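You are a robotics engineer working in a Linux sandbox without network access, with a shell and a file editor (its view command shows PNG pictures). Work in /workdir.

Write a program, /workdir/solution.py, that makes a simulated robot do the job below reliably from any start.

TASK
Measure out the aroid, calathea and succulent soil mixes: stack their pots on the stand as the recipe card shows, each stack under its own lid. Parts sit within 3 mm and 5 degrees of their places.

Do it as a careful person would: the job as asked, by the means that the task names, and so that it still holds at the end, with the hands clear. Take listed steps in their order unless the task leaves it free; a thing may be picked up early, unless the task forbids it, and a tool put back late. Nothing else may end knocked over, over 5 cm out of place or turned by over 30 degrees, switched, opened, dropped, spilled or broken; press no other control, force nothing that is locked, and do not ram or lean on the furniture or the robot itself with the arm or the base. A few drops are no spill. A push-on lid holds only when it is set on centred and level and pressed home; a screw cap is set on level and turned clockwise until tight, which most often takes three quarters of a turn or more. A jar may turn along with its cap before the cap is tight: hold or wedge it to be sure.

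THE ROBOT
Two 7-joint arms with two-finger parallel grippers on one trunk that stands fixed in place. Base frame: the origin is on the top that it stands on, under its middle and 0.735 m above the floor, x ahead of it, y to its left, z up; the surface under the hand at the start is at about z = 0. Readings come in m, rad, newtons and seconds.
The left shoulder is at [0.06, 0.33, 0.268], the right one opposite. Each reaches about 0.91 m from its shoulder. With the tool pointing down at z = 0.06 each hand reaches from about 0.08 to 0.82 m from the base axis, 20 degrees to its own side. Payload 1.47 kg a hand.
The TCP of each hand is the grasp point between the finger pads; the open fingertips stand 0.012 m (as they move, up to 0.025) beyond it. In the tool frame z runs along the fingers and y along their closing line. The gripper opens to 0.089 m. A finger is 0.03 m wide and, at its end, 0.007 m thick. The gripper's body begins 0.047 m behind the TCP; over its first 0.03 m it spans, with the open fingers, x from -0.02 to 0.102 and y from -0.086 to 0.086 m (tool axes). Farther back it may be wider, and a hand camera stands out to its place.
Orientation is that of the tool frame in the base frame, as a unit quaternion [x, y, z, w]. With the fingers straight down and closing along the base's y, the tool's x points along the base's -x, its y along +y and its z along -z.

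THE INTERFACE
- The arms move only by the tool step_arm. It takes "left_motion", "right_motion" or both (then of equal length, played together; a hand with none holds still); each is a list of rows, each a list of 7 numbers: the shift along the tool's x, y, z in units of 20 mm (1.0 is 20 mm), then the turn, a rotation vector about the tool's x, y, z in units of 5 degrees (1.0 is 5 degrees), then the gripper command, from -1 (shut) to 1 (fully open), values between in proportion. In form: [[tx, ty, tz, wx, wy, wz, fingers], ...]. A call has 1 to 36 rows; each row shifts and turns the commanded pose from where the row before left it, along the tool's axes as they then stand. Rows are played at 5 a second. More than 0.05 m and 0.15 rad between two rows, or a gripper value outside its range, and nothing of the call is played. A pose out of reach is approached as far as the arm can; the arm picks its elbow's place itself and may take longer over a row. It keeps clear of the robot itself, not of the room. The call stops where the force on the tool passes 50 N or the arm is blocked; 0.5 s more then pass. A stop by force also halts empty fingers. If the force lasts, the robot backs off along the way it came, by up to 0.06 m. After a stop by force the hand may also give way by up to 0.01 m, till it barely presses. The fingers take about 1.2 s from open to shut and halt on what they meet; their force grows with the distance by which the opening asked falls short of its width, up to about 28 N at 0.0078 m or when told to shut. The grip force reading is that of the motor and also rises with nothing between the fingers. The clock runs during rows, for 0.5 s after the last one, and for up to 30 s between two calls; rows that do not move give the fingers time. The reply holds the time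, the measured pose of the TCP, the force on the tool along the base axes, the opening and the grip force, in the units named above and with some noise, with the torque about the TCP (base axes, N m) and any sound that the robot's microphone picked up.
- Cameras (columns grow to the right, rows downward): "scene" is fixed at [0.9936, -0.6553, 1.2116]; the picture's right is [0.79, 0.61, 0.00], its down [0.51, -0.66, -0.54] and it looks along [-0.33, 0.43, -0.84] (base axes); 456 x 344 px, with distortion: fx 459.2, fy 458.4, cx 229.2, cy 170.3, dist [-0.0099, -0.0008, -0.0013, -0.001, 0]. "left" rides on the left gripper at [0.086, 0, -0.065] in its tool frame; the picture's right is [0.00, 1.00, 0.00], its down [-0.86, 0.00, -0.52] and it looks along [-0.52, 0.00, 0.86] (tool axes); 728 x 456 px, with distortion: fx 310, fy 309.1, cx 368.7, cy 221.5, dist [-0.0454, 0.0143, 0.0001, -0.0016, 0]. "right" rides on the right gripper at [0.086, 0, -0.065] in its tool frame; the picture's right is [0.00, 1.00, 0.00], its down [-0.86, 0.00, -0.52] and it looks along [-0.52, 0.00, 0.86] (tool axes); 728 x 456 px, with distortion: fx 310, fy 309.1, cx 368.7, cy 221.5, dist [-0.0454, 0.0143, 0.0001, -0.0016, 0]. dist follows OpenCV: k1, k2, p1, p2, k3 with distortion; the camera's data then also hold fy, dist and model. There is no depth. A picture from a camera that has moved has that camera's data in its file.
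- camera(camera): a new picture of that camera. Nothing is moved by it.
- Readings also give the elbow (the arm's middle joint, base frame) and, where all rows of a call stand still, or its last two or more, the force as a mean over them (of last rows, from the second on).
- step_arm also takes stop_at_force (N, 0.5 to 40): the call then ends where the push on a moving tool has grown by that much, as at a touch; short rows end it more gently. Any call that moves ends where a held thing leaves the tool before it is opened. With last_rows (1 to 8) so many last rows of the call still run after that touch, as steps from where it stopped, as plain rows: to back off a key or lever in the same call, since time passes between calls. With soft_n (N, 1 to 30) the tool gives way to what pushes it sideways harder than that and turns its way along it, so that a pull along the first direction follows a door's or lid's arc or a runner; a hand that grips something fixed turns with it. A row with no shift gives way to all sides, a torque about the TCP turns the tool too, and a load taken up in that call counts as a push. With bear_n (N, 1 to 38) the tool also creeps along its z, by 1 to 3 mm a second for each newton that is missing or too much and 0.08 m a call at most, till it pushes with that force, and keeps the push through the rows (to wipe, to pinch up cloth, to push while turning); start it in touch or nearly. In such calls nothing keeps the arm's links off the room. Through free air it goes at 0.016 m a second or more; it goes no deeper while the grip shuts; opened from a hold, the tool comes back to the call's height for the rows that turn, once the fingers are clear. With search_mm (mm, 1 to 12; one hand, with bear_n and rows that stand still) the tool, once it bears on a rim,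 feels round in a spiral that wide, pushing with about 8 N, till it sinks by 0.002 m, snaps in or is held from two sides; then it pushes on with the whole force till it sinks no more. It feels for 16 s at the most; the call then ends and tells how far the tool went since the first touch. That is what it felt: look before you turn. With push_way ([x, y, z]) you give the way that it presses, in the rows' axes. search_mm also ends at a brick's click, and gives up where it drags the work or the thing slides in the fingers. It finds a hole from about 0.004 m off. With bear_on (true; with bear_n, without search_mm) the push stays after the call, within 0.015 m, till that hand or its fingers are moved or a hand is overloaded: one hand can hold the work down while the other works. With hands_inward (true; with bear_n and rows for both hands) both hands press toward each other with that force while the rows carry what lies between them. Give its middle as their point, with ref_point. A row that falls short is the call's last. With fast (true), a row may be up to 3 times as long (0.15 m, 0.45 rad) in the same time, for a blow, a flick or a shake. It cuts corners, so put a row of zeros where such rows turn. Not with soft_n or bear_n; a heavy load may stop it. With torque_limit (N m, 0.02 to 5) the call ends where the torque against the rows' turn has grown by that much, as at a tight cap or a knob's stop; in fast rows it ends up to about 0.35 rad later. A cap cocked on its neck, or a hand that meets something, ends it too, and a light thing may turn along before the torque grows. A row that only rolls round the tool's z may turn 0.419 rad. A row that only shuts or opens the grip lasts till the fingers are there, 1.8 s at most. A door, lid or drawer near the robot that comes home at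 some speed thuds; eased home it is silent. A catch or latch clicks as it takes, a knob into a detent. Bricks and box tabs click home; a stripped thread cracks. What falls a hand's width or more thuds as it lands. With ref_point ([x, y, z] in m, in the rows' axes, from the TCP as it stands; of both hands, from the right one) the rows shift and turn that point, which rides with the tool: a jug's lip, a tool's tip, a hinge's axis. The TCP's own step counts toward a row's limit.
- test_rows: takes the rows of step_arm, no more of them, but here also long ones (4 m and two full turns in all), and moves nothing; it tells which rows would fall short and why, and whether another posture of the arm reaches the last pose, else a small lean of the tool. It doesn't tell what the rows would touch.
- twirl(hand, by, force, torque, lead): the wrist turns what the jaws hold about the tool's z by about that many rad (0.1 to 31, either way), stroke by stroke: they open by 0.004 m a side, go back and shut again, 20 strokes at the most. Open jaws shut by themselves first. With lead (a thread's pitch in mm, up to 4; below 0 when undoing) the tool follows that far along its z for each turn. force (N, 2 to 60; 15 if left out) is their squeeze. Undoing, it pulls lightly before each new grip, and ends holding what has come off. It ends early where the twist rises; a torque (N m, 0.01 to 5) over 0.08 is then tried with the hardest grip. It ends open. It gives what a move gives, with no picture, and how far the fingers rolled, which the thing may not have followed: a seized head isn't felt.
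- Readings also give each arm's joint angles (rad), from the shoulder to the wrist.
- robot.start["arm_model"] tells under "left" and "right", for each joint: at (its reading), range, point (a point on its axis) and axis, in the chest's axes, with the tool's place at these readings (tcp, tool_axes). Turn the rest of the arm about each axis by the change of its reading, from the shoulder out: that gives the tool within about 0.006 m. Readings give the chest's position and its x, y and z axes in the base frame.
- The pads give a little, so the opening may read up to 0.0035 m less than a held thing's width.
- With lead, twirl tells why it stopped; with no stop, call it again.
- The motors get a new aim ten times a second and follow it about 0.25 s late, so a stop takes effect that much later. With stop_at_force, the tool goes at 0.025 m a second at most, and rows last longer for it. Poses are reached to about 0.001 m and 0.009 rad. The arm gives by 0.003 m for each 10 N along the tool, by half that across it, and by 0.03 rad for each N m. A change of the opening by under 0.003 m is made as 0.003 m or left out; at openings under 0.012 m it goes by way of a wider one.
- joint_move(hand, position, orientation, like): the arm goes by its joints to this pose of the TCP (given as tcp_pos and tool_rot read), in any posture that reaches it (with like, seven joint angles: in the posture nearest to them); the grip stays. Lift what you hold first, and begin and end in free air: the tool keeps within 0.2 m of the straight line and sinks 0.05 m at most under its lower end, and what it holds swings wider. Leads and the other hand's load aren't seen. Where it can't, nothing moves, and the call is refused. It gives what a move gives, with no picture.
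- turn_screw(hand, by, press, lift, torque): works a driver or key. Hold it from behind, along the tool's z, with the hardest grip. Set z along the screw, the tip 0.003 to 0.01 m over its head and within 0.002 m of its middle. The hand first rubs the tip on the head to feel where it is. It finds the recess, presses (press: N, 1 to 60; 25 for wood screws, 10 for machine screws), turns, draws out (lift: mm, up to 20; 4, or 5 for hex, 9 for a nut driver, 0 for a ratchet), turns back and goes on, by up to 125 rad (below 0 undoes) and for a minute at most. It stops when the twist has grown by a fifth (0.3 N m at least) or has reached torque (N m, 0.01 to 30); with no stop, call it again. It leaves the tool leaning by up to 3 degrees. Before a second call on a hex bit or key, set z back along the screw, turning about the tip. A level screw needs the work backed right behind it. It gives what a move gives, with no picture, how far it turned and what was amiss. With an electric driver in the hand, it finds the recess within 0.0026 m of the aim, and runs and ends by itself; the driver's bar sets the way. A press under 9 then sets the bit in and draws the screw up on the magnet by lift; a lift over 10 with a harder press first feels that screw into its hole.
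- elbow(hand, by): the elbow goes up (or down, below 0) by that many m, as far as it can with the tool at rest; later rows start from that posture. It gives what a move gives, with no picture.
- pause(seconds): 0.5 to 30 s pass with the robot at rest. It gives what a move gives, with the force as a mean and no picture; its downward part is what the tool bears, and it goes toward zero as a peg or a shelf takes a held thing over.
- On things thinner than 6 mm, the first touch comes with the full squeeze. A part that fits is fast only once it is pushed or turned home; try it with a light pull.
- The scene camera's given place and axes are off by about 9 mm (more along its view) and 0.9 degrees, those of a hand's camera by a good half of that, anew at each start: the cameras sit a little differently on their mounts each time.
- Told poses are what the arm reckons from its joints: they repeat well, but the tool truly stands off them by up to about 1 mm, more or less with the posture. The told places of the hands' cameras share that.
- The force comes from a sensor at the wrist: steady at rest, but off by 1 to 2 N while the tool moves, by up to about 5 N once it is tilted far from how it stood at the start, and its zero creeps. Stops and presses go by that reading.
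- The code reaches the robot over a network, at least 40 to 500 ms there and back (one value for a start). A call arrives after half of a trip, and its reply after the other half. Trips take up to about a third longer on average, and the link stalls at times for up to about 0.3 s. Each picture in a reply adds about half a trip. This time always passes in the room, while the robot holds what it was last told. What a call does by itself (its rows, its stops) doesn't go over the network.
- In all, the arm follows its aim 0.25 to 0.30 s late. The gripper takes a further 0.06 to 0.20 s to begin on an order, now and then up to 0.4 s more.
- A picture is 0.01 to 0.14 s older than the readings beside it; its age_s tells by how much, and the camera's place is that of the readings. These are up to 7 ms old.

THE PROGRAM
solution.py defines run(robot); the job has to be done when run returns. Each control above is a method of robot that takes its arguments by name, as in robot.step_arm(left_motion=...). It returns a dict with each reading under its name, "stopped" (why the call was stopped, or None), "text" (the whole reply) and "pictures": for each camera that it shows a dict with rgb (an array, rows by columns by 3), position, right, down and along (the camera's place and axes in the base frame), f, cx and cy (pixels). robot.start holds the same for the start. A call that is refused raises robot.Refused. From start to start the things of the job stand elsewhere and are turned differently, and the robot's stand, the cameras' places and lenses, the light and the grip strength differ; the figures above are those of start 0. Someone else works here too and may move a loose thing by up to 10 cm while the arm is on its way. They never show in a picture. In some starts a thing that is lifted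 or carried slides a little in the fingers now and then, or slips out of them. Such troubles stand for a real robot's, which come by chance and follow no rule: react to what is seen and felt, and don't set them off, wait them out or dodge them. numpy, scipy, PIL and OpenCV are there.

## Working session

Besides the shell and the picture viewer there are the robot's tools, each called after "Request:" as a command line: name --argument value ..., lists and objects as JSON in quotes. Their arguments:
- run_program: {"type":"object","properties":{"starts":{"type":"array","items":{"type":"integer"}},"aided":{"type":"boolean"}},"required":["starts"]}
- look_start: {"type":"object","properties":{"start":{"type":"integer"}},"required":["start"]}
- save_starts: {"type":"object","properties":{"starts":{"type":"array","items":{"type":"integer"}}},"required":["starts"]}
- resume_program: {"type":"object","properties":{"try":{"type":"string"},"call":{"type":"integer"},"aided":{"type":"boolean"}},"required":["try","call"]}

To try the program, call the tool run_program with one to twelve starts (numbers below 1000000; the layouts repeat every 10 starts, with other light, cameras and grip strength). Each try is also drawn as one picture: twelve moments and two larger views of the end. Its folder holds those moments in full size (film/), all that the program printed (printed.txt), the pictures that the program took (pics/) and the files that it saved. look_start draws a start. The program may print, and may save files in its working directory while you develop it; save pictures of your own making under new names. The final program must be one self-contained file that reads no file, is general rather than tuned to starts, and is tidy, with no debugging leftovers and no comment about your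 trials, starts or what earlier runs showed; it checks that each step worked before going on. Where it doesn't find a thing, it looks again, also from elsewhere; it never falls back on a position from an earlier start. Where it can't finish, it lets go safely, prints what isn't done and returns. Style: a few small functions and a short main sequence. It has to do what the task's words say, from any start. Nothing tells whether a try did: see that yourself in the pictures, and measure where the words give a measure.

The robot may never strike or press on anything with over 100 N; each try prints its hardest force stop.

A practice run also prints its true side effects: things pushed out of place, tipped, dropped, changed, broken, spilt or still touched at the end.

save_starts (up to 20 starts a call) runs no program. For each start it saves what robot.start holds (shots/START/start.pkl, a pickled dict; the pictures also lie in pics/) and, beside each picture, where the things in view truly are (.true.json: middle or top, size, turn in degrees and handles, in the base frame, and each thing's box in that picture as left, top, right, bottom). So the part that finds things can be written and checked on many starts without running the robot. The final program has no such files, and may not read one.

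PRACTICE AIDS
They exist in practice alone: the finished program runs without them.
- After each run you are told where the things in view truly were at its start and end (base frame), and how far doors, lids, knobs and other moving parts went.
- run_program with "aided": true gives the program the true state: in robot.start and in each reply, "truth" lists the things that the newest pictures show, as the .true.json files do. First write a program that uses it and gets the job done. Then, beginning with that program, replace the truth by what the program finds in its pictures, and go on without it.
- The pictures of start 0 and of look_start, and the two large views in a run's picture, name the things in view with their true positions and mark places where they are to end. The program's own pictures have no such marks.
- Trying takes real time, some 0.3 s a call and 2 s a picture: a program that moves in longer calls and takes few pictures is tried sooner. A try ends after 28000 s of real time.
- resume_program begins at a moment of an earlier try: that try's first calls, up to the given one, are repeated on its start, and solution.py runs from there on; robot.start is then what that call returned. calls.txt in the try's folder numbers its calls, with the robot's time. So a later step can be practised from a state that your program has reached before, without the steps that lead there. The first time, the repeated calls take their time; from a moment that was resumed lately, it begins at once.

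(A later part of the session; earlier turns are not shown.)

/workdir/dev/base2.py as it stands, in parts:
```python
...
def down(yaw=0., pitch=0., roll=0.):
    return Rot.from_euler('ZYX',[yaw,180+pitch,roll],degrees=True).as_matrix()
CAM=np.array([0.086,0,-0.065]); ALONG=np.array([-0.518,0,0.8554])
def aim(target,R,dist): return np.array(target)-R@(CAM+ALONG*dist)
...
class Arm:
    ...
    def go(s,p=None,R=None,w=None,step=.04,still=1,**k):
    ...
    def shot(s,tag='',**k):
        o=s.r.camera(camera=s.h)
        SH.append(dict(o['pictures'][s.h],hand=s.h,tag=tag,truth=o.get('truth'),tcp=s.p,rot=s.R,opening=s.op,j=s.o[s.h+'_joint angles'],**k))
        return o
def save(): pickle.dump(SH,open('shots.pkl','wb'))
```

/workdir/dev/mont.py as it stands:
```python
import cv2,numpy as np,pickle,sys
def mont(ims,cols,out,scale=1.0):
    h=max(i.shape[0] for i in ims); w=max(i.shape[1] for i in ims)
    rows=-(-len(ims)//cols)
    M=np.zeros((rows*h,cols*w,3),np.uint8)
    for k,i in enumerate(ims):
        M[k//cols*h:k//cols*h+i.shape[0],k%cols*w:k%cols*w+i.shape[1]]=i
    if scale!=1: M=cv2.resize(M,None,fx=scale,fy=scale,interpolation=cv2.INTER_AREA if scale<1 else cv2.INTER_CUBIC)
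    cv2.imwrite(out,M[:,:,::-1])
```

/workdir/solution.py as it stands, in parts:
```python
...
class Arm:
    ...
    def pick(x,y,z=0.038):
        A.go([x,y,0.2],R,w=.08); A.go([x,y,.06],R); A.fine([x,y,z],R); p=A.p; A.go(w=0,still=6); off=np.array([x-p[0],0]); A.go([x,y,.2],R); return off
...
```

```bash
cd /workdir; cut -c1-220 runs/005_start0/printed.txt; python3 -c "
import sys; sys.path.insert(0,'dev')
from mont import *
S=pickle.load(open('runs/005_start0/shots.pkl','rb'))
mont([s['rgb'][::-1,::-1] for s in S if s['tag']=='side'],2,'v/a.png',1.2)
"
```

```text
aim [0. 0.] 3 start [0.1 0.2] end [-0.   0.4] dz 4.9 then [-0.   0.5  4.8] [-1.9 -0.8  3.1] [-0.05 -0.04 -0.02]
aim [1. 0.] 1 start [1.2 0.1] end [1.  0.2] dz 5.7 then [1.  0.2 5.7] [-2.5  0.4  3.2] [-0.01  0.02 -0.01]
aim [1.5 0. ] 5 start [0.8 0. ] end [0.7 0.1] dz 5.7 then [0.5 0.4 5.5] [-1.6  0.   2.9] [-0.02 -0.03 -0.01]
aim [2. 0.] 1 start [2.2 0. ] end [2.  0.3] dz 6.4 then [2.1 0.3 6.3] [-1.2 -0.9  3.2] [0.01 0.01 0.  ]
aim [3. 0.] 1 start [3.1 0. ] end [3.1 0.2] dz 6.5 then [3.3 0.3 6.4] [-1.  -0.8  3. ] [0.02 0.   0.01]
aim [-1.  0.] 1 start [-0.9 -0.1] end [-0.7  0.2] dz 0.6 then [-0.6  0.3  0.6] [-0.5 -0.4  2.7] [0.01 0.08 0.03]
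aim [-1.5  0. ] 4 start [-1.7  0.2] end [-1.6  0.7] dz 0.6 then [-1.5  0.7  0.5] [-0.8 -0.6  2.9] [0.02 0.06 0.01]
aim [-2.  0.] 5 start [-1.7  0.8] end [-1.7  0.6] dz 4.5 then [-1.6  0.5  3.2] [-0.1  0.1  0. ] [-0.02 -0.01  0.  ]
aim [0. 1.] 5 start [-0.3  0. ] end [-0.1  0.4] dz 4.8 then [-0.1  0.4  4.7] [-1.7 -1.   3.2] [-0.01 -0.01 -0.01]
aim [0.  1.5] 5 start [-0.4  0.8] end [0.1 0.9] dz 4.8 then [0.1 0.9 4.8] [-1.4 -1.1  2.7] [ 0.03 -0.01  0.02]
aim [0.  2.2] 1 start [0.1 2.1] end [0.3 2. ] dz 5.9 then [0.3 1.9 5.8] [-1.3 -1.2  2.8] [0.03 0.   0.01]
aim [ 0. -1.] 2 start [-0. -1.] end [-0.2 -0.6] dz 5.0 then [-0.4 -0.2  4.6] [-1.4  0.8  2.3] [0.03 0.   0.01]
aim [ 0.  -1.5] 5 start [-0.  -1.9] end [ 0.6 -1.4] dz 5.8 then [ 0.3 -0.9  5.3] [-1.7  1.5  1.7] [0.02 0.01 0.01]
aim [ 0.  -2.2] 3 start [-0.  -1.9] end [-0.4 -0.9] dz 4.6 then [-0.5 -1.4  4.9] [-1.1  2.   2.9] [ 0.02 -0.03  0.  ]
final [0.2 0.1 4.6]
[('coco coir pot', [0.401, -0.077, 0.051], 0, [0.033, 0.069])]
aim [0. 0.] 5 start [-1.1  0. ] end [-0.4  0.2] dz 0.6 then [-0.3  0.5  0.6] [-1.1 -0.4  3. ] [ 0.02 -0.03  0.  ]
   wall [1, 0, 0] [1.7 0.3] [-2.  -0.8  0.3]
   wall [-1, 0, 0] [-2.4  0.1] [ 1.3 -0.8  0.5]
   wall [0, 1, 0] [-1.1  1.6] [ 1.  -2.4  0.9]
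   wall [0, -1, 0] [-1.2 -1.7] [-0.3  0.3  0.2]
aim [1. 0.] 1 start [1.1 0. ] end [1.  0.5] dz 0.5 then [1.1 0.5 0.5] [-1.4 -1.   3.3] [ 0.   -0.05 -0.01]
aim [1.5 0. ] 5 start [1.9 0.3] end [1.  0.1] dz 0.8 then [1.1 0.1 0.8] [-1.3 -0.6  3.1] [-0.04  0.03 -0.01]
aim [2. 0.] 5 start [1.6 0.2] end [1.1 0. ] dz 1.3 then [1.  0.  0.8] [-0.8  0.1  2.2] [0.   0.02 0.  ]
aim [3. 0.] 1 start [3.  0.2] end [ 3.1 -0.1] dz 6.7 then [3.5 0.  6.7] [-0.9 -0.4  2.9] [ 0.   -0.11 -0.01]
aim [-1.  0.] 5 start [-1.7  0. ] end [-1.4  0.5] dz 0.7 then [-1.3  0.6  0.6] [-0.6 -0.8  3. ] [0.05 0.03 0.02]
aim [-1.5  0. ] 5 start [-2.4 -0.1] end [-1.5  0. ] dz 1.0 then [-1.8  0.3  0.7] [ 0.7 -0.3  1.8] [ 0.04 -0.11  0.  ]
aim [-2.  0.] 5 start [-1.5 -0.1] end [-1.6  0. ] dz 0.7 then [-1.5  0.1  0.6] [-0.8 -0.4  2.9] [-0.02  0.03  0.  ]
aim [0. 1.] 5 start [-0.4  0.4] end [0.2 1.1] dz 0.7 then [0.3 1.1 0.6] [-1.1 -0.8  3.1] [-0.03  0.    0.01]
aim [0.  1.5] 5 start [-0.8  1.6] end [-0.7  1.4] dz 0.8 then [-0.6  1.4  0.7] [-1.  -1.1  3.1] [0.   0.02 0.01]
aim [0.  2.2] 3 start [0.2 2. ] end [0.  1.1] dz 0.7 then [0.  1.2 0.7] [-0.1 -2.2  3.4] [-0.06  0.   -0.01]
aim [ 0. -1.] 5 start [-0.3 -1.2] end [ 0.5 -0.6] dz 0.6 then [ 0.6 -0.6  0.6] [-1.1 -0.6  3.2] [-0.01 -0.01  0.  ]
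aim [ 0.  -1.5] 1 start [-0.1 -1.4] end [ 0.1 -1.1] dz 0.6 then [ 0.3 -1.   0.6] [-1.1 -0.3  3. ] [-0.04 -0.03 -0.01]
aim [ 0.  -2.2] 5 start [-0.7 -1.9] end [-0.1 -1.1] dz 0.6 then [-0.2 -1.3  0.7] [-0.8  2.3  2.6] [ 0.1  -0.02  0.  ]
final [-0.3  0.9  0.7]
[('coco coir pot', [0.403, -0.077, 0.051], 0, [0.033, 0.069]), ('coco coir pot', [0.403, -0.077, 0.081], 0, [0.063, 0.099])]
aim [0. 0.] 5 start [0.3 0.8] end [0.3 0.9] dz 1.0 then [0.4 1.1 0.9] [-0.5 -0.3  3.1] [0.07 0.01 0.01]
   wall [1, 0, 0] [2.8 0.3] [-0.8 -0.1  0.5]
   wall [-1, 0, 0] [-1.6  0.8] [-0.2  0.   0.5]
   wall [0, 1, 0] [-1.3  3.5] [ 0.  -1.3  1.3]
   wall [0, -1, 0] [ 0.3 -1.8] [-0.3 -0.1  0.3]
aim [1. 0.] 5 start [ 1.  -0.2] end [ 1.  -0.5] dz 1.0 then [ 1.1 -0.3  0.9] [-0.8 -0.2  3.1] [ 0.01 -0.01  0.  ]
aim [1.5 0. ] 5 start [1.4 0.7] end [1.7 1. ] dz 0.5 then [2.  0.9 0.4] [-1.3 -0.4  3.3] [ 0.02 -0.01  0.  ]
aim [2. 0.] 1 start [1.8 0.2] end [2. 1.] dz 0.6 then [2.3 0.7 0.6] [-1.9  0.5  3. ] [0.14 0.04 0.02]
aim [3. 0.] 4 start [3.2 0. ] end [2.7 0.1] dz 1.0 then [2.5 0.2 0.7] [-1.9 -0.3  2.6] [0.01 0.02 0.01]
aim [-1.  0.] 5 start [-1.5  0.6] end [-1.   1.2] dz 0.7 then [-1.   1.1  0.6] [-0.5 -0.1  3.2] [ 0.05 -0.04  0.  ]
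aim [-1.5  0. ] 5 start [-1.3  0.6] end [-1.9  0.2] dz 0.7 then [-1.6  0.4  0.8] [-0.4 -0.3  3.1] [ 0.01 -0.11  0.  ]
final [0.2 1.1 0.5]
press [402.5 -76.1 122.6] [0.6 0.3 3.1] 
press [402.7 -76.  122.4] [-1.1 -0.8  5.3] 
press [402.9 -75.8 122.4] [-2.4 -1.8  8.3] 
press [402.8 -75.9 122.4] [-1.7 -1.3  9.6] 
press [402.9 -75.8 122.3] [-2.6 -1.9 11.8] 
press [403.  -75.8 122.3] [-3.6 -2.8 14.4] 
press [403.1 -75.7 122.3] [-4.3 -3.4 16.5] 
press [403.2 -75.6 122.3] [-5.5 -4.3 19.2] w: [0.1029, -0.294, 0.56] right joints allow a turn about the tool's z of: [2.443, -3.665] chest position: [-0.0002, 0.0, 0.2679] chest axes: [[1.0, 0.0, 0.0003], [0.0, 1.0, 0.0
SHORT right [ 0.4  -0.08  0.13] [ 0.4  -0.08  0.13] time_s: 518.3
left_tcp_pos: [0.4007, 0.3995, 0.3002]
left_tool_rot: [1.0, -0.01, -0.001, -0.003]
left_force: [0.6, -0.1, -0.2]
left_mean force: [0.47, 0.01, -0.18]
left_wrist_torque: [0.01, 0.08, 0.0]
left_opening: 0.0888
left_finger_force: 0.1
left_joint angles: [0.459, -0.531, -0.52, 2.255, -0.264, 1.367, 0.035]
left_elbow: [-0.0259, 0.402, 0.544]
right_tcp_pos: [0.4023, -0.0767, 0.1262]
right_tool_rot: [1.0, -0.001, -0.001, 0.0]
right_force: [-0.4, 0.0, 0.4]
right_mean force: [-0.35, -0.05, 0.35]
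right_wrist_torque: [0.0, -0.06, -0.01]
right_opening: 0.0528
right_finger_force: 27.4
right_joint angles: [1.344, 0.005, -0.709, 2.354, 0.005, 0.785, 0.634]
right_elbow: [0.103, -0.298, 0.5611]
right joints allow a turn about the tool's z of: [2.269, -3.665]
chest position: [-0.0001, 0.0, 0.2679]
chest axes: [[1.0, 0.0, 0.0], [0.0, 1.0, 0.0], [0.0, 0.0, 1.0]]
pull [402.3 -76.7 126.2] [-0.4  0.   0.4]
[('coco coir pot', [0.403, -0.077, 0.051], 0, [0.033, 0.069]), ('coco coir pot', [0.403, -0.077, 0.081], 0, [0.063, 0.099])]
```

View /workdir/v/a.png

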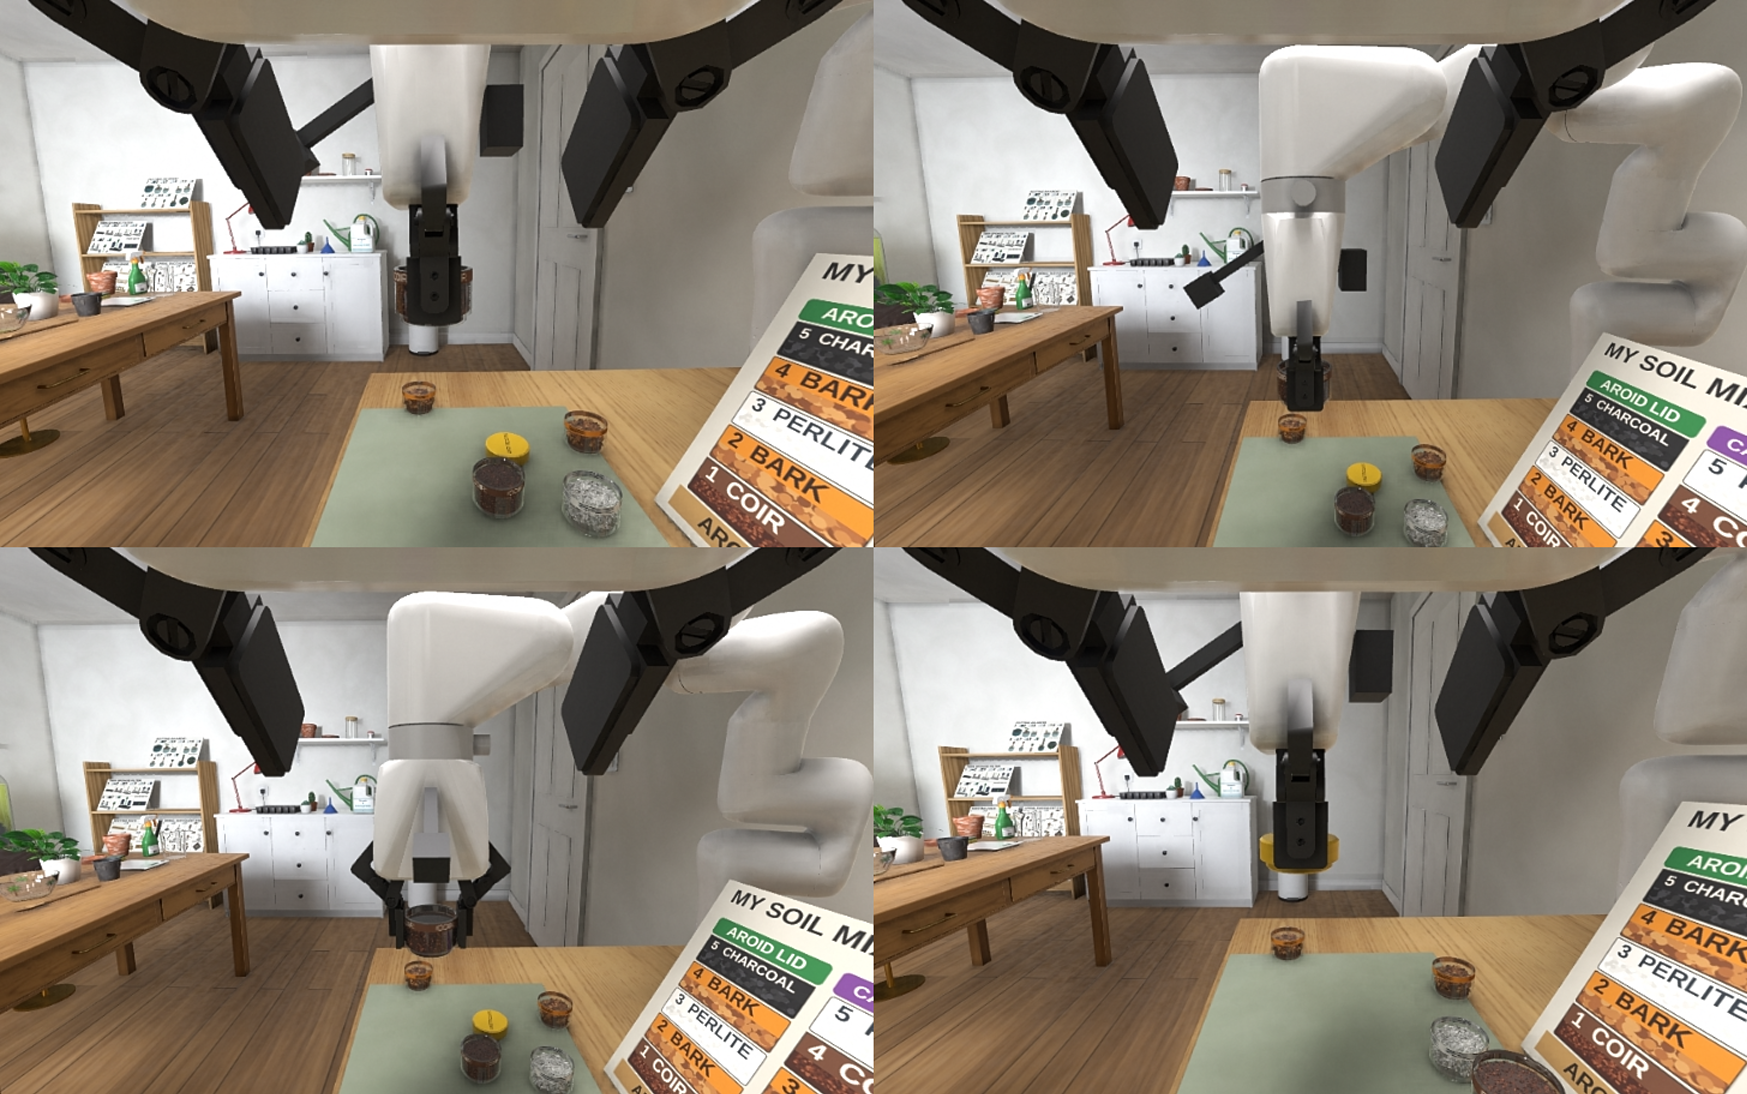

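```bash
cd /workdir; cat > dev/e5.py <<'E'
def run(robot):
    arms=[Arm(robot,'left'),Arm(robot,'right')]
    T={}
    def note(o):
        for t in o['truth']: T[(t['name'],round(t['centre'][0]*50),round(t['centre'][1]*50))]=t
    note(robot.start)
    C=np.array([.41,0,.035])
    for a in arms: a.go([.42,a.sg*.36,.3],down(a.sg*90))
    for a in arms:
        sg=a.sg
        for x,y,z,yaw,pitch in [(.48,.32,.27,90,15),(.50,.40,.26,180,15),(.50,.12,.26,180,15)]:
            a.go([x,sg*y,z],down(sg*yaw,pitch)); note(a.shot('survey'))
        R=down(180,-32); a.go(np.array([.52,sg*.03,.336])-R@CAM,R); a.shot('card')
        for yaw,pitch,roll,d in [(180,25,0,.26),(180,0,0,.17),(230,10,-15,.22),(180,-15,0,.22),(130,20,15,.22),(90,0,0,.22),(45,10,0,.22)]:
            R=down(sg*yaw,pitch,sg*roll); a.go(aim(C,R,d),R); note(a.shot('cal'))
        a.go([.45,sg*.1,.25],down(sg*135))
        mine=[t for t in T.values() if t['centre'][1]*sg>0]
        seen=set(); pick=[]
        for t in sorted(mine,key=lambda t:-t['tilt']):
            if t['tilt'] or t['name'] not in seen:
                pick.append(t)
                if not t['tilt']: seen.add(t['name'])
        for i,t in enumerate(pick[:6]):
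            c=np.array(t['centre']); R=down(sg*[180,135,180,100,180,160][i])
            a.go(c*[1,1,0]+[0,0,.14]-R[:,0]*.04,R,w=.076); a.shot('closeA',thing=t)
            a.go(c*[1,1,0]+[0,0,.10],R); a.shot('closeB',thing=t)
            if t['tilt'] or c[0]<.36: a.go(a.p+[0,0,.04]); continue
            d=np.array([0,.004,-.003,0,.002,-.005][i])*R[:,0]+[0,0,[0,0,.003,.005,0,.002][i]]
            p=c*[1,1,0]+[0,0,.038]+d
            if a.go(p+[0,0,.001],R,step=.005,stop_at_force=5): a.go(a.p+[0,0,.1]); continue
            a.shot('around',thing=t); a.go(w=0,still=6); g=(a.p,a.R); a.shot('shut',thing=t,grasp=g)
            a.go(p+[0,0,.08],R); a.shot('held',thing=t,grasp=g)
            if a.op>.04: a.go(p+[0,0,.008],R); a.go(p-[0,0,.004],R,step=.002,stop_at_force=3)
            else: print('LOST',t,a.o['stopped'])
            a.go(w=.07,still=3); a.go(p+[0,0,.1],R)
        a.go([.42,sg*.36,.3],down(sg*120),w=.089)
    pickle.dump(list(T.values()),open('truth.pkl','wb'))
    save()
E
cat dev/base2.py dev/e5.py > solution.py
```

```text
(no output)
```

Request:
run_program --starts '[20,22,24,25,26,29,31,33]' --aided true

```text
start 20: the program ran to its end; ended at 235 s after 181 calls; force stops 0; side effects: none; picture: runs/006_start20/film.png
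truly, at the start (base frame, m): coco coir pot middle [0.566, -0.177, 0.027], turned -103.0 degrees; orchid bark pot middle [0.529, 0.101, 0.027], turned -161.0 degrees; perlite pot middle [0.556, 0.446, 0.027], turned -2.0 degrees; orchid bark pot middle [0.561, -0.421, 0.027], turned 147.0 degrees; charcoal pot middle [0.624, 0.124, 0.027], turned -23.0 degrees; aroid lid middle [0.438, 0.31, 0.019], turned -87.0 degrees; coco coir pot middle [0.474, -0.215, 0.027], turned -104.0 degrees; coco coir pot middle [0.392, 0.424, 0.027], turned -96.0 degrees; orchid bark pot middle [0.343, -0.315, 0.027], turned -92.0 degrees; coco coir pot middle [0.474, 0.196, 0.027], turned 177.0 degrees; perlite pot middle [0.636, 0.042, 0.027], turned -20.0 degrees; calathea lid middle [0.566, 0.201, 0.019], turned 178.0 degrees; grit pot middle [0.358, 0.212, 0.027], turned -92.0 degrees; coco coir pot middle [0.32, 0.289, 0.025], turned 104.0 degrees; grit pot middle [0.538, -0.039, 0.027], turned 153.0 degrees; perlite pot middle [0.388, -0.19, 0.027], turned -59.0 degrees
truly, at the end (base frame, m): coco coir pot middle [0.567, -0.177, 0.027], turned -103.0 degrees; orchid bark pot middle [0.53, 0.101, 0.027], turned -161.0 degrees; perlite pot middle [0.556, 0.445, 0.027], turned -3.0 degrees; orchid bark pot middle [0.563, -0.421, 0.027], turned 147.0 degrees; charcoal pot middle [0.624, 0.124, 0.027], turned -23.0 degrees; aroid lid middle [0.439, 0.31, 0.019], turned -86.0 degrees; coco coir pot middle [0.474, -0.215, 0.027], turned -104.0 degrees; coco coir pot middle [0.393, 0.424, 0.027], turned -97.0 degrees; orchid bark pot middle [0.343, -0.315, 0.027], turned -92.0 degrees; coco coir pot middle [0.474, 0.196, 0.027], turned 177.0 degrees; perlite pot middle [0.636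, 0.042, 0.027], turned -20.0 degrees; calathea lid middle [0.566, 0.201, 0.019], turned 178.0 degrees; grit pot middle [0.358, 0.212, 0.027], turned -92.0 degrees; coco coir pot middle [0.319, 0.289, 0.025], turned 104.0 degrees; grit pot middle [0.539, -0.04, 0.027], turned 153.0 degrees; perlite pot middle [0.389, -0.189, 0.027], turned -58.0 degrees

start 22: the program ran to its end; ended at 215 s after 170 calls; force stops 0; side effects: none; picture: runs/006_start22/film.png
truly, at the start (base frame, m): coco coir pot middle [0.527, -0.181, 0.027], turned 136.0 degrees; orchid bark pot middle [0.466, 0.247, 0.027], turned -91.0 degrees; perlite pot middle [0.437, 0.356, 0.027], turned -129.0 degrees; orchid bark pot middle [0.482, -0.264, 0.027], turned -64.0 degrees; charcoal pot middle [0.635, 0.023, 0.027], turned 142.0 degrees; aroid lid middle [0.594, 0.409, 0.019], turned -2.0 degrees; coco coir pot middle [0.352, -0.367, 0.027], turned -20.0 degrees; coco coir pot middle [0.335, 0.354, 0.027], turned -79.0 degrees; orchid bark pot middle [0.388, -0.28, 0.027], turned -146.0 degrees; coco coir pot middle [0.482, 0.464, 0.025], turned 37.0 degrees; perlite pot middle [0.478, -0.361, 0.027], turned -9.0 degrees; calathea lid middle [0.534, 0.039, 0.019], turned 104.0 degrees; grit pot middle [0.542, 0.328, 0.027], turned 123.0 degrees; coco coir pot middle [0.539, 0.128, 0.027], turned 76.0 degrees; grit pot middle [0.514, -0.077, 0.027], turned -55.0 degrees; perlite pot middle [0.388, -0.19, 0.027], turned -59.0 degrees
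truly, at the end (base frame, m): coco coir pot middle [0.529, -0.177, 0.027], turned 145.0 degrees; orchid bark pot middle [0.466, 0.247, 0.027], turned -91.0 degrees; perlite pot middle [0.438, 0.356, 0.027], turned -129.0 degrees; orchid bark pot middle [0.483, -0.263, 0.027], turned -64.0 degrees; charcoal pot middle [0.635, 0.022, 0.027], turned 142.0 degrees; aroid lid middle [0.595, 0.409, 0.019], turned -3.0 degrees; coco coir pot middle [0.352, -0.367, 0.027], turned -20.0 degrees; coco coir pot middle [0.335, 0.354, 0.027], turned -79.0 degrees; orchid bark pot middle [0.388, -0.28, 0.027], turned -146.0 degrees; coco coir pot middle [0.482, 0.464, 0.025], turned 37.0 degrees; perlite pot middle [0.479, -0.361, 0.027], turned -8.0 degrees; calathea lid middle [0.534, 0.039, 0.019], turned 104.0 degrees; grit pot middle [0.542, 0.328, 0.027], turned 123.0 degrees; coco coir pot middle [0.539, 0.128, 0.027], turned 76.0 degrees; grit pot middle [0.514, -0.077, 0.027], turned -55.0 degrees; perlite pot middle [0.388, -0.19, 0.027], turned -59.0 degrees
LOST {'name': 'coco coir pot', 'centre': [0.527, -0.181, 0.027], 'size': [0.052, 0.052, 0.036], 'yaw': 136.0, 'tilt': 0, 'foot_top_z': [0.009, 0.045]} stopped in row 3 (right hand): the held thing left the tool; the commanded pose is now the measured one

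start 24: the program ran to its end; ended at 262 s after 186 calls; force stops 0; side effects: none; picture: runs/006_start24/film.png
truly, at the start (base frame, m): coco coir pot middle [0.625, 0.037, 0.027], turned 111.0 degrees; orchid bark pot middle [0.484, 0.27, 0.027], turned 127.0 degrees; perlite pot middle [0.493, 0.395, 0.027], turned -56.0 degrees; orchid bark pot middle [0.616, -0.216, 0.027], turned 16.0 degrees; charcoal pot middle [0.627, 0.259, 0.027], turned -122.0 degrees; aroid lid middle [0.618, 0.354, 0.019], turned 150.0 degrees; coco coir pot middle [0.55, -0.361, 0.027], turned -10.0 degrees; coco coir pot middle [0.313, 0.341, 0.023], turned 31.0 degrees; orchid bark pot middle [0.315, -0.235, 0.024], turned 139.0 degrees; coco coir pot middle [0.369, 0.468, 0.027], turned 25.0 degrees; perlite pot middle [0.476, -0.18, 0.027], turned 156.0 degrees; calathea lid middle [0.505, 0.03, 0.019], turned -95.0 degrees; grit pot middle [0.585, 0.435, 0.027], turned 11.0 degrees; coco coir pot middle [0.388, 0.256, 0.027], turned -52.0 degrees; grit pot middle [0.636, -0.051, 0.027], turned 33.0 degrees; perlite pot middle [0.5, -0.268, 0.027], turned 159.0 degrees
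truly, at the end (base frame, m): coco coir pot middle [0.625, 0.037, 0.027], turned 111.0 degrees; orchid bark pot middle [0.483, 0.27, 0.027], turned 127.0 degrees; perlite pot middle [0.494, 0.394, 0.027], turned -55.0 degrees; orchid bark pot middle [0.617, -0.216, 0.027], turned 16.0 degrees; charcoal pot middle [0.628, 0.259, 0.027], turned -122.0 degrees; aroid lid middle [0.618, 0.354, 0.019], turned 151.0 degrees; coco coir pot middle [0.55, -0.361, 0.027], turned -10.0 degrees; coco coir pot middle [0.313, 0.341, 0.023], turned 31.0 degrees; orchid bark pot middle [0.315, -0.235, 0.024], turned 139.0 degrees; coco coir pot middle [0.369, 0.468, 0.027], turned 25.0 degrees; perlite pot middle [0.477, -0.18, 0.027], turned 156.0 degrees; calathea lid middle [0.505, 0.03, 0.019], turned -95.0 degrees; grit pot middle [0.585, 0.435, 0.027], turned 11.0 degrees; coco coir pot middle [0.388, 0.256, 0.027], turned -52.0 degrees; grit pot middle [0.637, -0.051, 0.027], turned 32.0 degrees; perlite pot middle [0.5, -0.268, 0.027], turned 159.0 degrees

start 25: the program ran to its end; ended at 263 s after 200 calls; force stops 0; side effects: none; picture: runs/006_start25/film.png
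truly, at the start (base frame, m): coco coir pot middle [0.435, -0.291, 0.027], turned -151.0 degrees; orchid bark pot middle [0.611, 0.083, 0.027], turned -167.0 degrees; perlite pot middle [0.555, 0.305, 0.027], turned 80.0 degrees; orchid bark pot middle [0.617, -0.248, 0.027], turned -12.0 degrees; charcoal pot middle [0.513, 0.092, 0.027], turned -141.0 degrees; aroid lid middle [0.45, 0.442, 0.019], turned -137.0 degrees; coco coir pot middle [0.339, -0.368, 0.027], turned 88.0 degrees; coco coir pot middle [0.338, 0.307, 0.027], turned 140.0 degrees; orchid bark pot middle [0.569, -0.368, 0.027], turned -129.0 degrees; coco coir pot middle [0.389, 0.22, 0.027], turned -109.0 degrees; perlite pot middle [0.483, -0.19, 0.027], turned -72.0 degrees; calathea lid middle [0.555, -0.004, 0.019], turned -168.0 degrees; grit pot middle [0.593, 0.392, 0.027], turned -78.0 degrees; coco coir pot middle [0.449, 0.341, 0.027], turned -50.0 degrees; grit pot middle [0.576, -0.129, 0.027], turned -64.0 degrees; perlite pot middle [0.318, -0.281, 0.024], turned -30.0 degrees
truly, at the end (base frame, m): coco coir pot middle [0.435, -0.291, 0.027], turned -152.0 degrees; orchid bark pot middle [0.611, 0.083, 0.027], turned -167.0 degrees; perlite pot middle [0.556, 0.305, 0.027], turned 81.0 degrees; orchid bark pot middle [0.617, -0.248, 0.027], turned -11.0 degrees; charcoal pot middle [0.513, 0.093, 0.027], turned -141.0 degrees; aroid lid middle [0.449, 0.442, 0.019], turned -137.0 degrees; coco coir pot middle [0.339, -0.368, 0.027], turned 88.0 degrees; coco coir pot middle [0.338, 0.307, 0.027], turned 140.0 degrees; orchid bark pot middle [0.569, -0.368, 0.027], turned -129.0 degrees; coco coir pot middle [0.389, 0.22, 0.027], turned -109.0 degrees; perlite pot middle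 [0.483, -0.19, 0.027], turned -72.0 degrees; calathea lid middle [0.556, -0.004, 0.019], turned -168.0 degrees; grit pot middle [0.594, 0.393, 0.027], turned -78.0 degrees; coco coir pot middle [0.449, 0.341, 0.027], turned -50.0 degrees; grit pot middle [0.576, -0.129, 0.027], turned -64.0 degrees; perlite pot middle [0.318, -0.281, 0.024], turned -30.0 degrees

start 26: the program ran to its end; ended at 242 s after 158 calls; force stops 0; side effects: none; picture: runs/006_start26/film.png
truly, at the start (base frame, m): coco coir pot middle [0.342, -0.197, 0.027], turned 82.0 degrees; orchid bark pot middle [0.358, 0.31, 0.027], turned -106.0 degrees; perlite pot middle [0.588, 0.532, 0.027], turned 65.0 degrees; orchid bark pot middle [0.439, -0.279, 0.027], turned 9.0 degrees; charcoal pot middle [0.635, 0.197, 0.027], turned -80.0 degrees; aroid lid middle [0.569, 0.4, 0.019], turned -15.0 degrees; coco coir pot middle [0.549, -0.206, 0.027], turned -158.0 degrees; coco coir pot middle [0.551, 0.237, 0.027], turned -15.0 degrees; orchid bark pot middle [0.344, -0.277, 0.027], turned -16.0 degrees; coco coir pot middle [0.381, 0.392, 0.027], turned 178.0 degrees; perlite pot middle [0.63, -0.179, 0.027], turned 68.0 degrees; calathea lid middle [0.531, 0.16, 0.019], turned 6.0 degrees; grit pot middle [0.481, 0.413, 0.027], turned -22.0 degrees; coco coir pot middle [0.629, 0.321, 0.027], turned 17.0 degrees; grit pot middle [0.521, 0.029, 0.027], turned -15.0 degrees; perlite pot middle [0.388, -0.09, 0.027], turned -59.0 degrees
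truly, at the end (base frame, m): coco coir pot middle [0.342, -0.197, 0.027], turned 82.0 degrees; orchid bark pot middle [0.358, 0.31, 0.027], turned -106.0 degrees; perlite pot middle [0.589, 0.532, 0.027], turned 65.0 degrees; orchid bark pot middle [0.44, -0.279, 0.027], turned 9.0 degrees; charcoal pot middle [0.636, 0.198, 0.027], turned -80.0 degrees; aroid lid middle [0.57, 0.4, 0.019], turned -16.0 degrees; coco coir pot middle [0.549, -0.206, 0.027], turned -158.0 degrees; coco coir pot middle [0.552, 0.237, 0.027], turned -15.0 degrees; orchid bark pot middle [0.344, -0.277, 0.027], turned -16.0 degrees; coco coir pot middle [0.381, 0.392, 0.027], turned 178.0 degrees; perlite pot middle [0.629, -0.18, 0.027], turned 67.0 degrees; calathea lid middle [0.532, 0.16, 0.019], turned 6.0 degrees; grit pot middle [0.481, 0.413, 0.027], turned -22.0 degrees; coco coir pot middle [0.629, 0.321, 0.027], turned 17.0 degrees; grit pot middle [0.521, 0.029, 0.027], turned -15.0 degrees; perlite pot middle [0.389, -0.09, 0.027], turned -59.0 degrees

start 29: the program ran to its end; ended at 298 s after 184 calls; force stops 0; side effects: none; picture: runs/006_start29/film.png
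truly, at the start (base frame, m): coco coir pot middle [0.637, -0.066, 0.027], turned -14.0 degrees; orchid bark pot middle [0.504, 0.264, 0.027], turned -124.0 degrees; perlite pot middle [0.356, 0.407, 0.027], turned 166.0 degrees; orchid bark pot middle [0.601, -0.377, 0.027], turned -39.0 degrees; charcoal pot middle [0.613, 0.108, 0.027], turned 147.0 degrees; aroid lid middle [0.556, 0.465, 0.016], turned -56.0 degrees; coco coir pot middle [0.433, -0.412, 0.027], turned -95.0 degrees; coco coir pot middle [0.457, 0.398, 0.027], turned -178.0 degrees; orchid bark pot middle [0.368, -0.316, 0.027], turned -48.0 degrees; coco coir pot middle [0.364, 0.312, 0.027], turned 156.0 degrees; perlite pot middle [0.503, -0.287, 0.027], turned -62.0 degrees; calathea lid middle [0.55, -0.02, 0.019], turned 135.0 degrees; grit pot middle [0.593, 0.372, 0.027], turned -56.0 degrees; coco coir pot middle [0.597, 0.284, 0.027], turned -130.0 degrees; grit pot middle [0.513, -0.169, 0.027], turned -89.0 degrees; perlite pot middle [0.422, -0.183, 0.027], turned 36.0 degrees
truly, at the end (base frame, m): coco coir pot middle [0.638, -0.065, 0.027], turned -13.0 degrees; orchid bark pot middle [0.504, 0.265, 0.027], turned -125.0 degrees; perlite pot middle [0.356, 0.407, 0.027], turned 166.0 degrees; orchid bark pot middle [0.601, -0.377, 0.027], turned -39.0 degrees; charcoal pot middle [0.614, 0.107, 0.027], turned 147.0 degrees; aroid lid middle [0.556, 0.465, 0.016], turned -56.0 degrees; coco coir pot middle [0.433, -0.412, 0.027], turned -95.0 degrees; coco coir pot middle [0.512, 0.327, 0.027], turned -176.0 degrees; orchid bark pot middle [0.368, -0.316, 0.027], turned -48.0 degrees; coco coir pot middle [0.364, 0.312, 0.027], turned 156.0 degrees; perlite pot middle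 [0.504, -0.286, 0.027], turned -62.0 degrees; calathea lid middle [0.551, -0.02, 0.019], turned 136.0 degrees; grit pot middle [0.593, 0.372, 0.027], turned -56.0 degrees; coco coir pot middle [0.597, 0.284, 0.027], turned -130.0 degrees; grit pot middle [0.512, -0.168, 0.027], turned -89.0 degrees; perlite pot middle [0.422, -0.183, 0.027], turned 36.0 degrees
LOST {'name': 'coco coir pot', 'centre': [0.457, 0.398, 0.027], 'size': [0.052, 0.052, 0.036], 'yaw': -178.0, 'tilt': 0, 'foot_top_z': [0.009, 0.045]} None

start 31: the program ran to its end; ended at 269 s after 202 calls; force stops 0; side effects: none; picture: runs/006_start31/film.png
truly, at the start (base frame, m): coco coir pot middle [0.527, -0.18, 0.027], turned -11.0 degrees; orchid bark pot middle [0.377, 0.321, 0.027], turned 36.0 degrees; perlite pot middle [0.508, 0.438, 0.027], turned -36.0 degrees; orchid bark pot middle [0.623, -0.275, 0.027], turned 24.0 degrees; charcoal pot middle [0.527, 0.086, 0.027], turned -12.0 degrees; aroid lid middle [0.36, 0.414, 0.019], turned -129.0 degrees; coco coir pot middle [0.537, -0.282, 0.027], turned 9.0 degrees; coco coir pot middle [0.62, 0.213, 0.027], turned 167.0 degrees; orchid bark pot middle [0.596, -0.384, 0.027], turned 91.0 degrees; coco coir pot middle [0.495, 0.319, 0.027], turned 90.0 degrees; perlite pot middle [0.56, -0.107, 0.027], turned 89.0 degrees; calathea lid middle [0.634, -0.052, 0.019], turned -18.0 degrees; grit pot middle [0.633, 0.395, 0.027], turned 35.0 degrees; coco coir pot middle [0.633, 0.086, 0.027], turned -2.0 degrees; grit pot middle [0.382, -0.238, 0.027], turned -14.0 degrees; perlite pot middle [0.384, -0.381, 0.027], turned -139.0 degrees
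truly, at the end (base frame, m): coco coir pot middle [0.526, -0.18, 0.027], turned -11.0 degrees; orchid bark pot middle [0.418, 0.233, 0.027], turned 35.0 degrees; perlite pot middle [0.508, 0.438, 0.027], turned -36.0 degrees; orchid bark pot middle [0.623, -0.276, 0.027], turned 24.0 degrees; charcoal pot middle [0.527, 0.085, 0.027], turned -12.0 degrees; aroid lid middle [0.36, 0.413, 0.019], turned -128.0 degrees; coco coir pot middle [0.537, -0.282, 0.027], turned 9.0 degrees; coco coir pot middle [0.62, 0.212, 0.027], turned 168.0 degrees; orchid bark pot middle [0.596, -0.384, 0.027], turned 91.0 degrees; coco coir pot middle [0.495, 0.319, 0.027], turned 90.0 degrees; perlite pot middle [0.56, -0.108, 0.027], turned 89.0 degrees; calathea lid middle [0.634, -0.051, 0.019], turned -18.0 degrees; grit pot middle [0.633, 0.395, 0.027], turned 35.0 degrees; coco coir pot middle [0.633, 0.086, 0.027], turned -2.0 degrees; grit pot middle [0.382, -0.238, 0.027], turned -14.0 degrees; perlite pot middle [0.384, -0.381, 0.027], turned -139.0 degrees
LOST {'name': 'orchid bark pot', 'centre': [0.377, 0.321, 0.027], 'size': [0.052, 0.052, 0.036], 'yaw': 36.0, 'tilt': 0, 'foot_top_z': [0.009, 0.045]} None

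start 33: the program ran to its end; ended at 248 s after 181 calls; force stops 0; side effects: none; picture: runs/006_start33/film.png
truly, at the start (base frame, m): coco coir pot middle [0.635, -0.254, 0.027], turned 180.0 degrees; orchid bark pot middle [0.49, 0.261, 0.027], turned -30.0 degrees; perlite pot middle [0.633, 0.311, 0.027], turned 13.0 degrees; orchid bark pot middle [0.539, -0.274, 0.027], turned -95.0 degrees; charcoal pot middle [0.629, 0.08, 0.027], turned 104.0 degrees; aroid lid middle [0.503, 0.42, 0.019], turned 17.0 degrees; coco coir pot middle [0.342, -0.368, 0.027], turned 7.0 degrees; coco coir pot middle [0.357, 0.322, 0.027], turned 90.0 degrees; orchid bark pot middle [0.374, -0.203, 0.027], turned -12.0 degrees; coco coir pot middle [0.389, 0.22, 0.027], turned -109.0 degrees; perlite pot middle [0.477, -0.174, 0.027], turned -128.0 degrees; calathea lid middle [0.527, 0.115, 0.019], turned 65.0 degrees; grit pot middle [0.616, 0.401, 0.027], turned 22.0 degrees; coco coir pot middle [0.59, 0.229, 0.027], turned -170.0 degrees; grit pot middle [0.598, -0.386, 0.027], turned -163.0 degrees; perlite pot middle [0.57, -0.109, 0.027], turned 87.0 degrees
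truly, at the end (base frame, m): coco coir pot middle [0.636, -0.254, 0.027], turned 180.0 degrees; orchid bark pot middle [0.492, 0.261, 0.027], turned -30.0 degrees; perlite pot middle [0.633, 0.31, 0.027], turned 14.0 degrees; orchid bark pot middle [0.538, -0.274, 0.027], turned -95.0 degrees; charcoal pot middle [0.629, 0.081, 0.027], turned 104.0 degrees; aroid lid middle [0.504, 0.419, 0.019], turned 17.0 degrees; coco coir pot middle [0.342, -0.368, 0.027], turned 7.0 degrees; coco coir pot middle [0.357, 0.322, 0.027], turned 90.0 degrees; orchid bark pot middle [0.374, -0.203, 0.027], turned -12.0 degrees; coco coir pot middle [0.389, 0.22, 0.027], turned -109.0 degrees; perlite pot middle [0.477, -0.174, 0.027], turned -128.0 degrees; calathea lid middle [0.528, 0.114, 0.019], turned 65.0 degrees; grit pot middle [0.616, 0.401, 0.027], turned 22.0 degrees; coco coir pot middle [0.59, 0.229, 0.027], turned -170.0 degrees; grit pot middle [0.599, -0.387, 0.027], turned -162.0 degrees; perlite pot middle [0.57, -0.109, 0.027], turned 87.0 degrees
```

```bash
cd /workdir; ls runs; grep -hE "SHORT|LOST|reach|Error" runs/*_start[23]?/printed.txt | cut -c1-300; df -h . | tail -1
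```

```text
002_start0
003_start0
004_start0
005_start0
006_start20
006_start22
006_start24
006_start25
006_start26
006_start29
006_start31
006_start33
LOST {'name': 'coco coir pot', 'centre': [0.527, -0.181, 0.027], 'size': [0.052, 0.052, 0.036], 'yaw': 136.0, 'tilt': 0, 'foot_top_z': [0.009, 0.045]} stopped in row 3 (right hand): the held thing left the tool; the commanded pose is now the measured one
LOST {'name': 'coco coir pot', 'centre': [0.457, 0.398, 0.027], 'size': [0.052, 0.052, 0.036], 'yaw': -178.0, 'tilt': 0, 'foot_top_z': [0.009, 0.045]} None
LOST {'name': 'orchid bark pot', 'centre': [0.377, 0.321, 0.027], 'size': [0.052, 0.052, 0.036], 'yaw': 36.0, 'tilt': 0, 'foot_top_z': [0.009, 0.045]} None
/dev/vda        252G  2.4G   79G   3% /
```

```bash
cd /workdir; python3 -c "
import sys; sys.path.insert(0,'dev')
from mont import *
ims=[]
for s,I in ((24,[0,1,3]),(25,[0,2,3]),(26,[1,2,3]),(29,[0,1,3])):
    S=pickle.load(open(f'runs/006_start{s}/shots.pkl','rb'))
    h='left' if s!=25 else 'right'
    S=[x for x in S if x['hand']==h]
    ims+=[S[i]['rgb'] for i in I]
mont(ims,3,'v/a.png',0.8)
"
```

```text
(no output)
```

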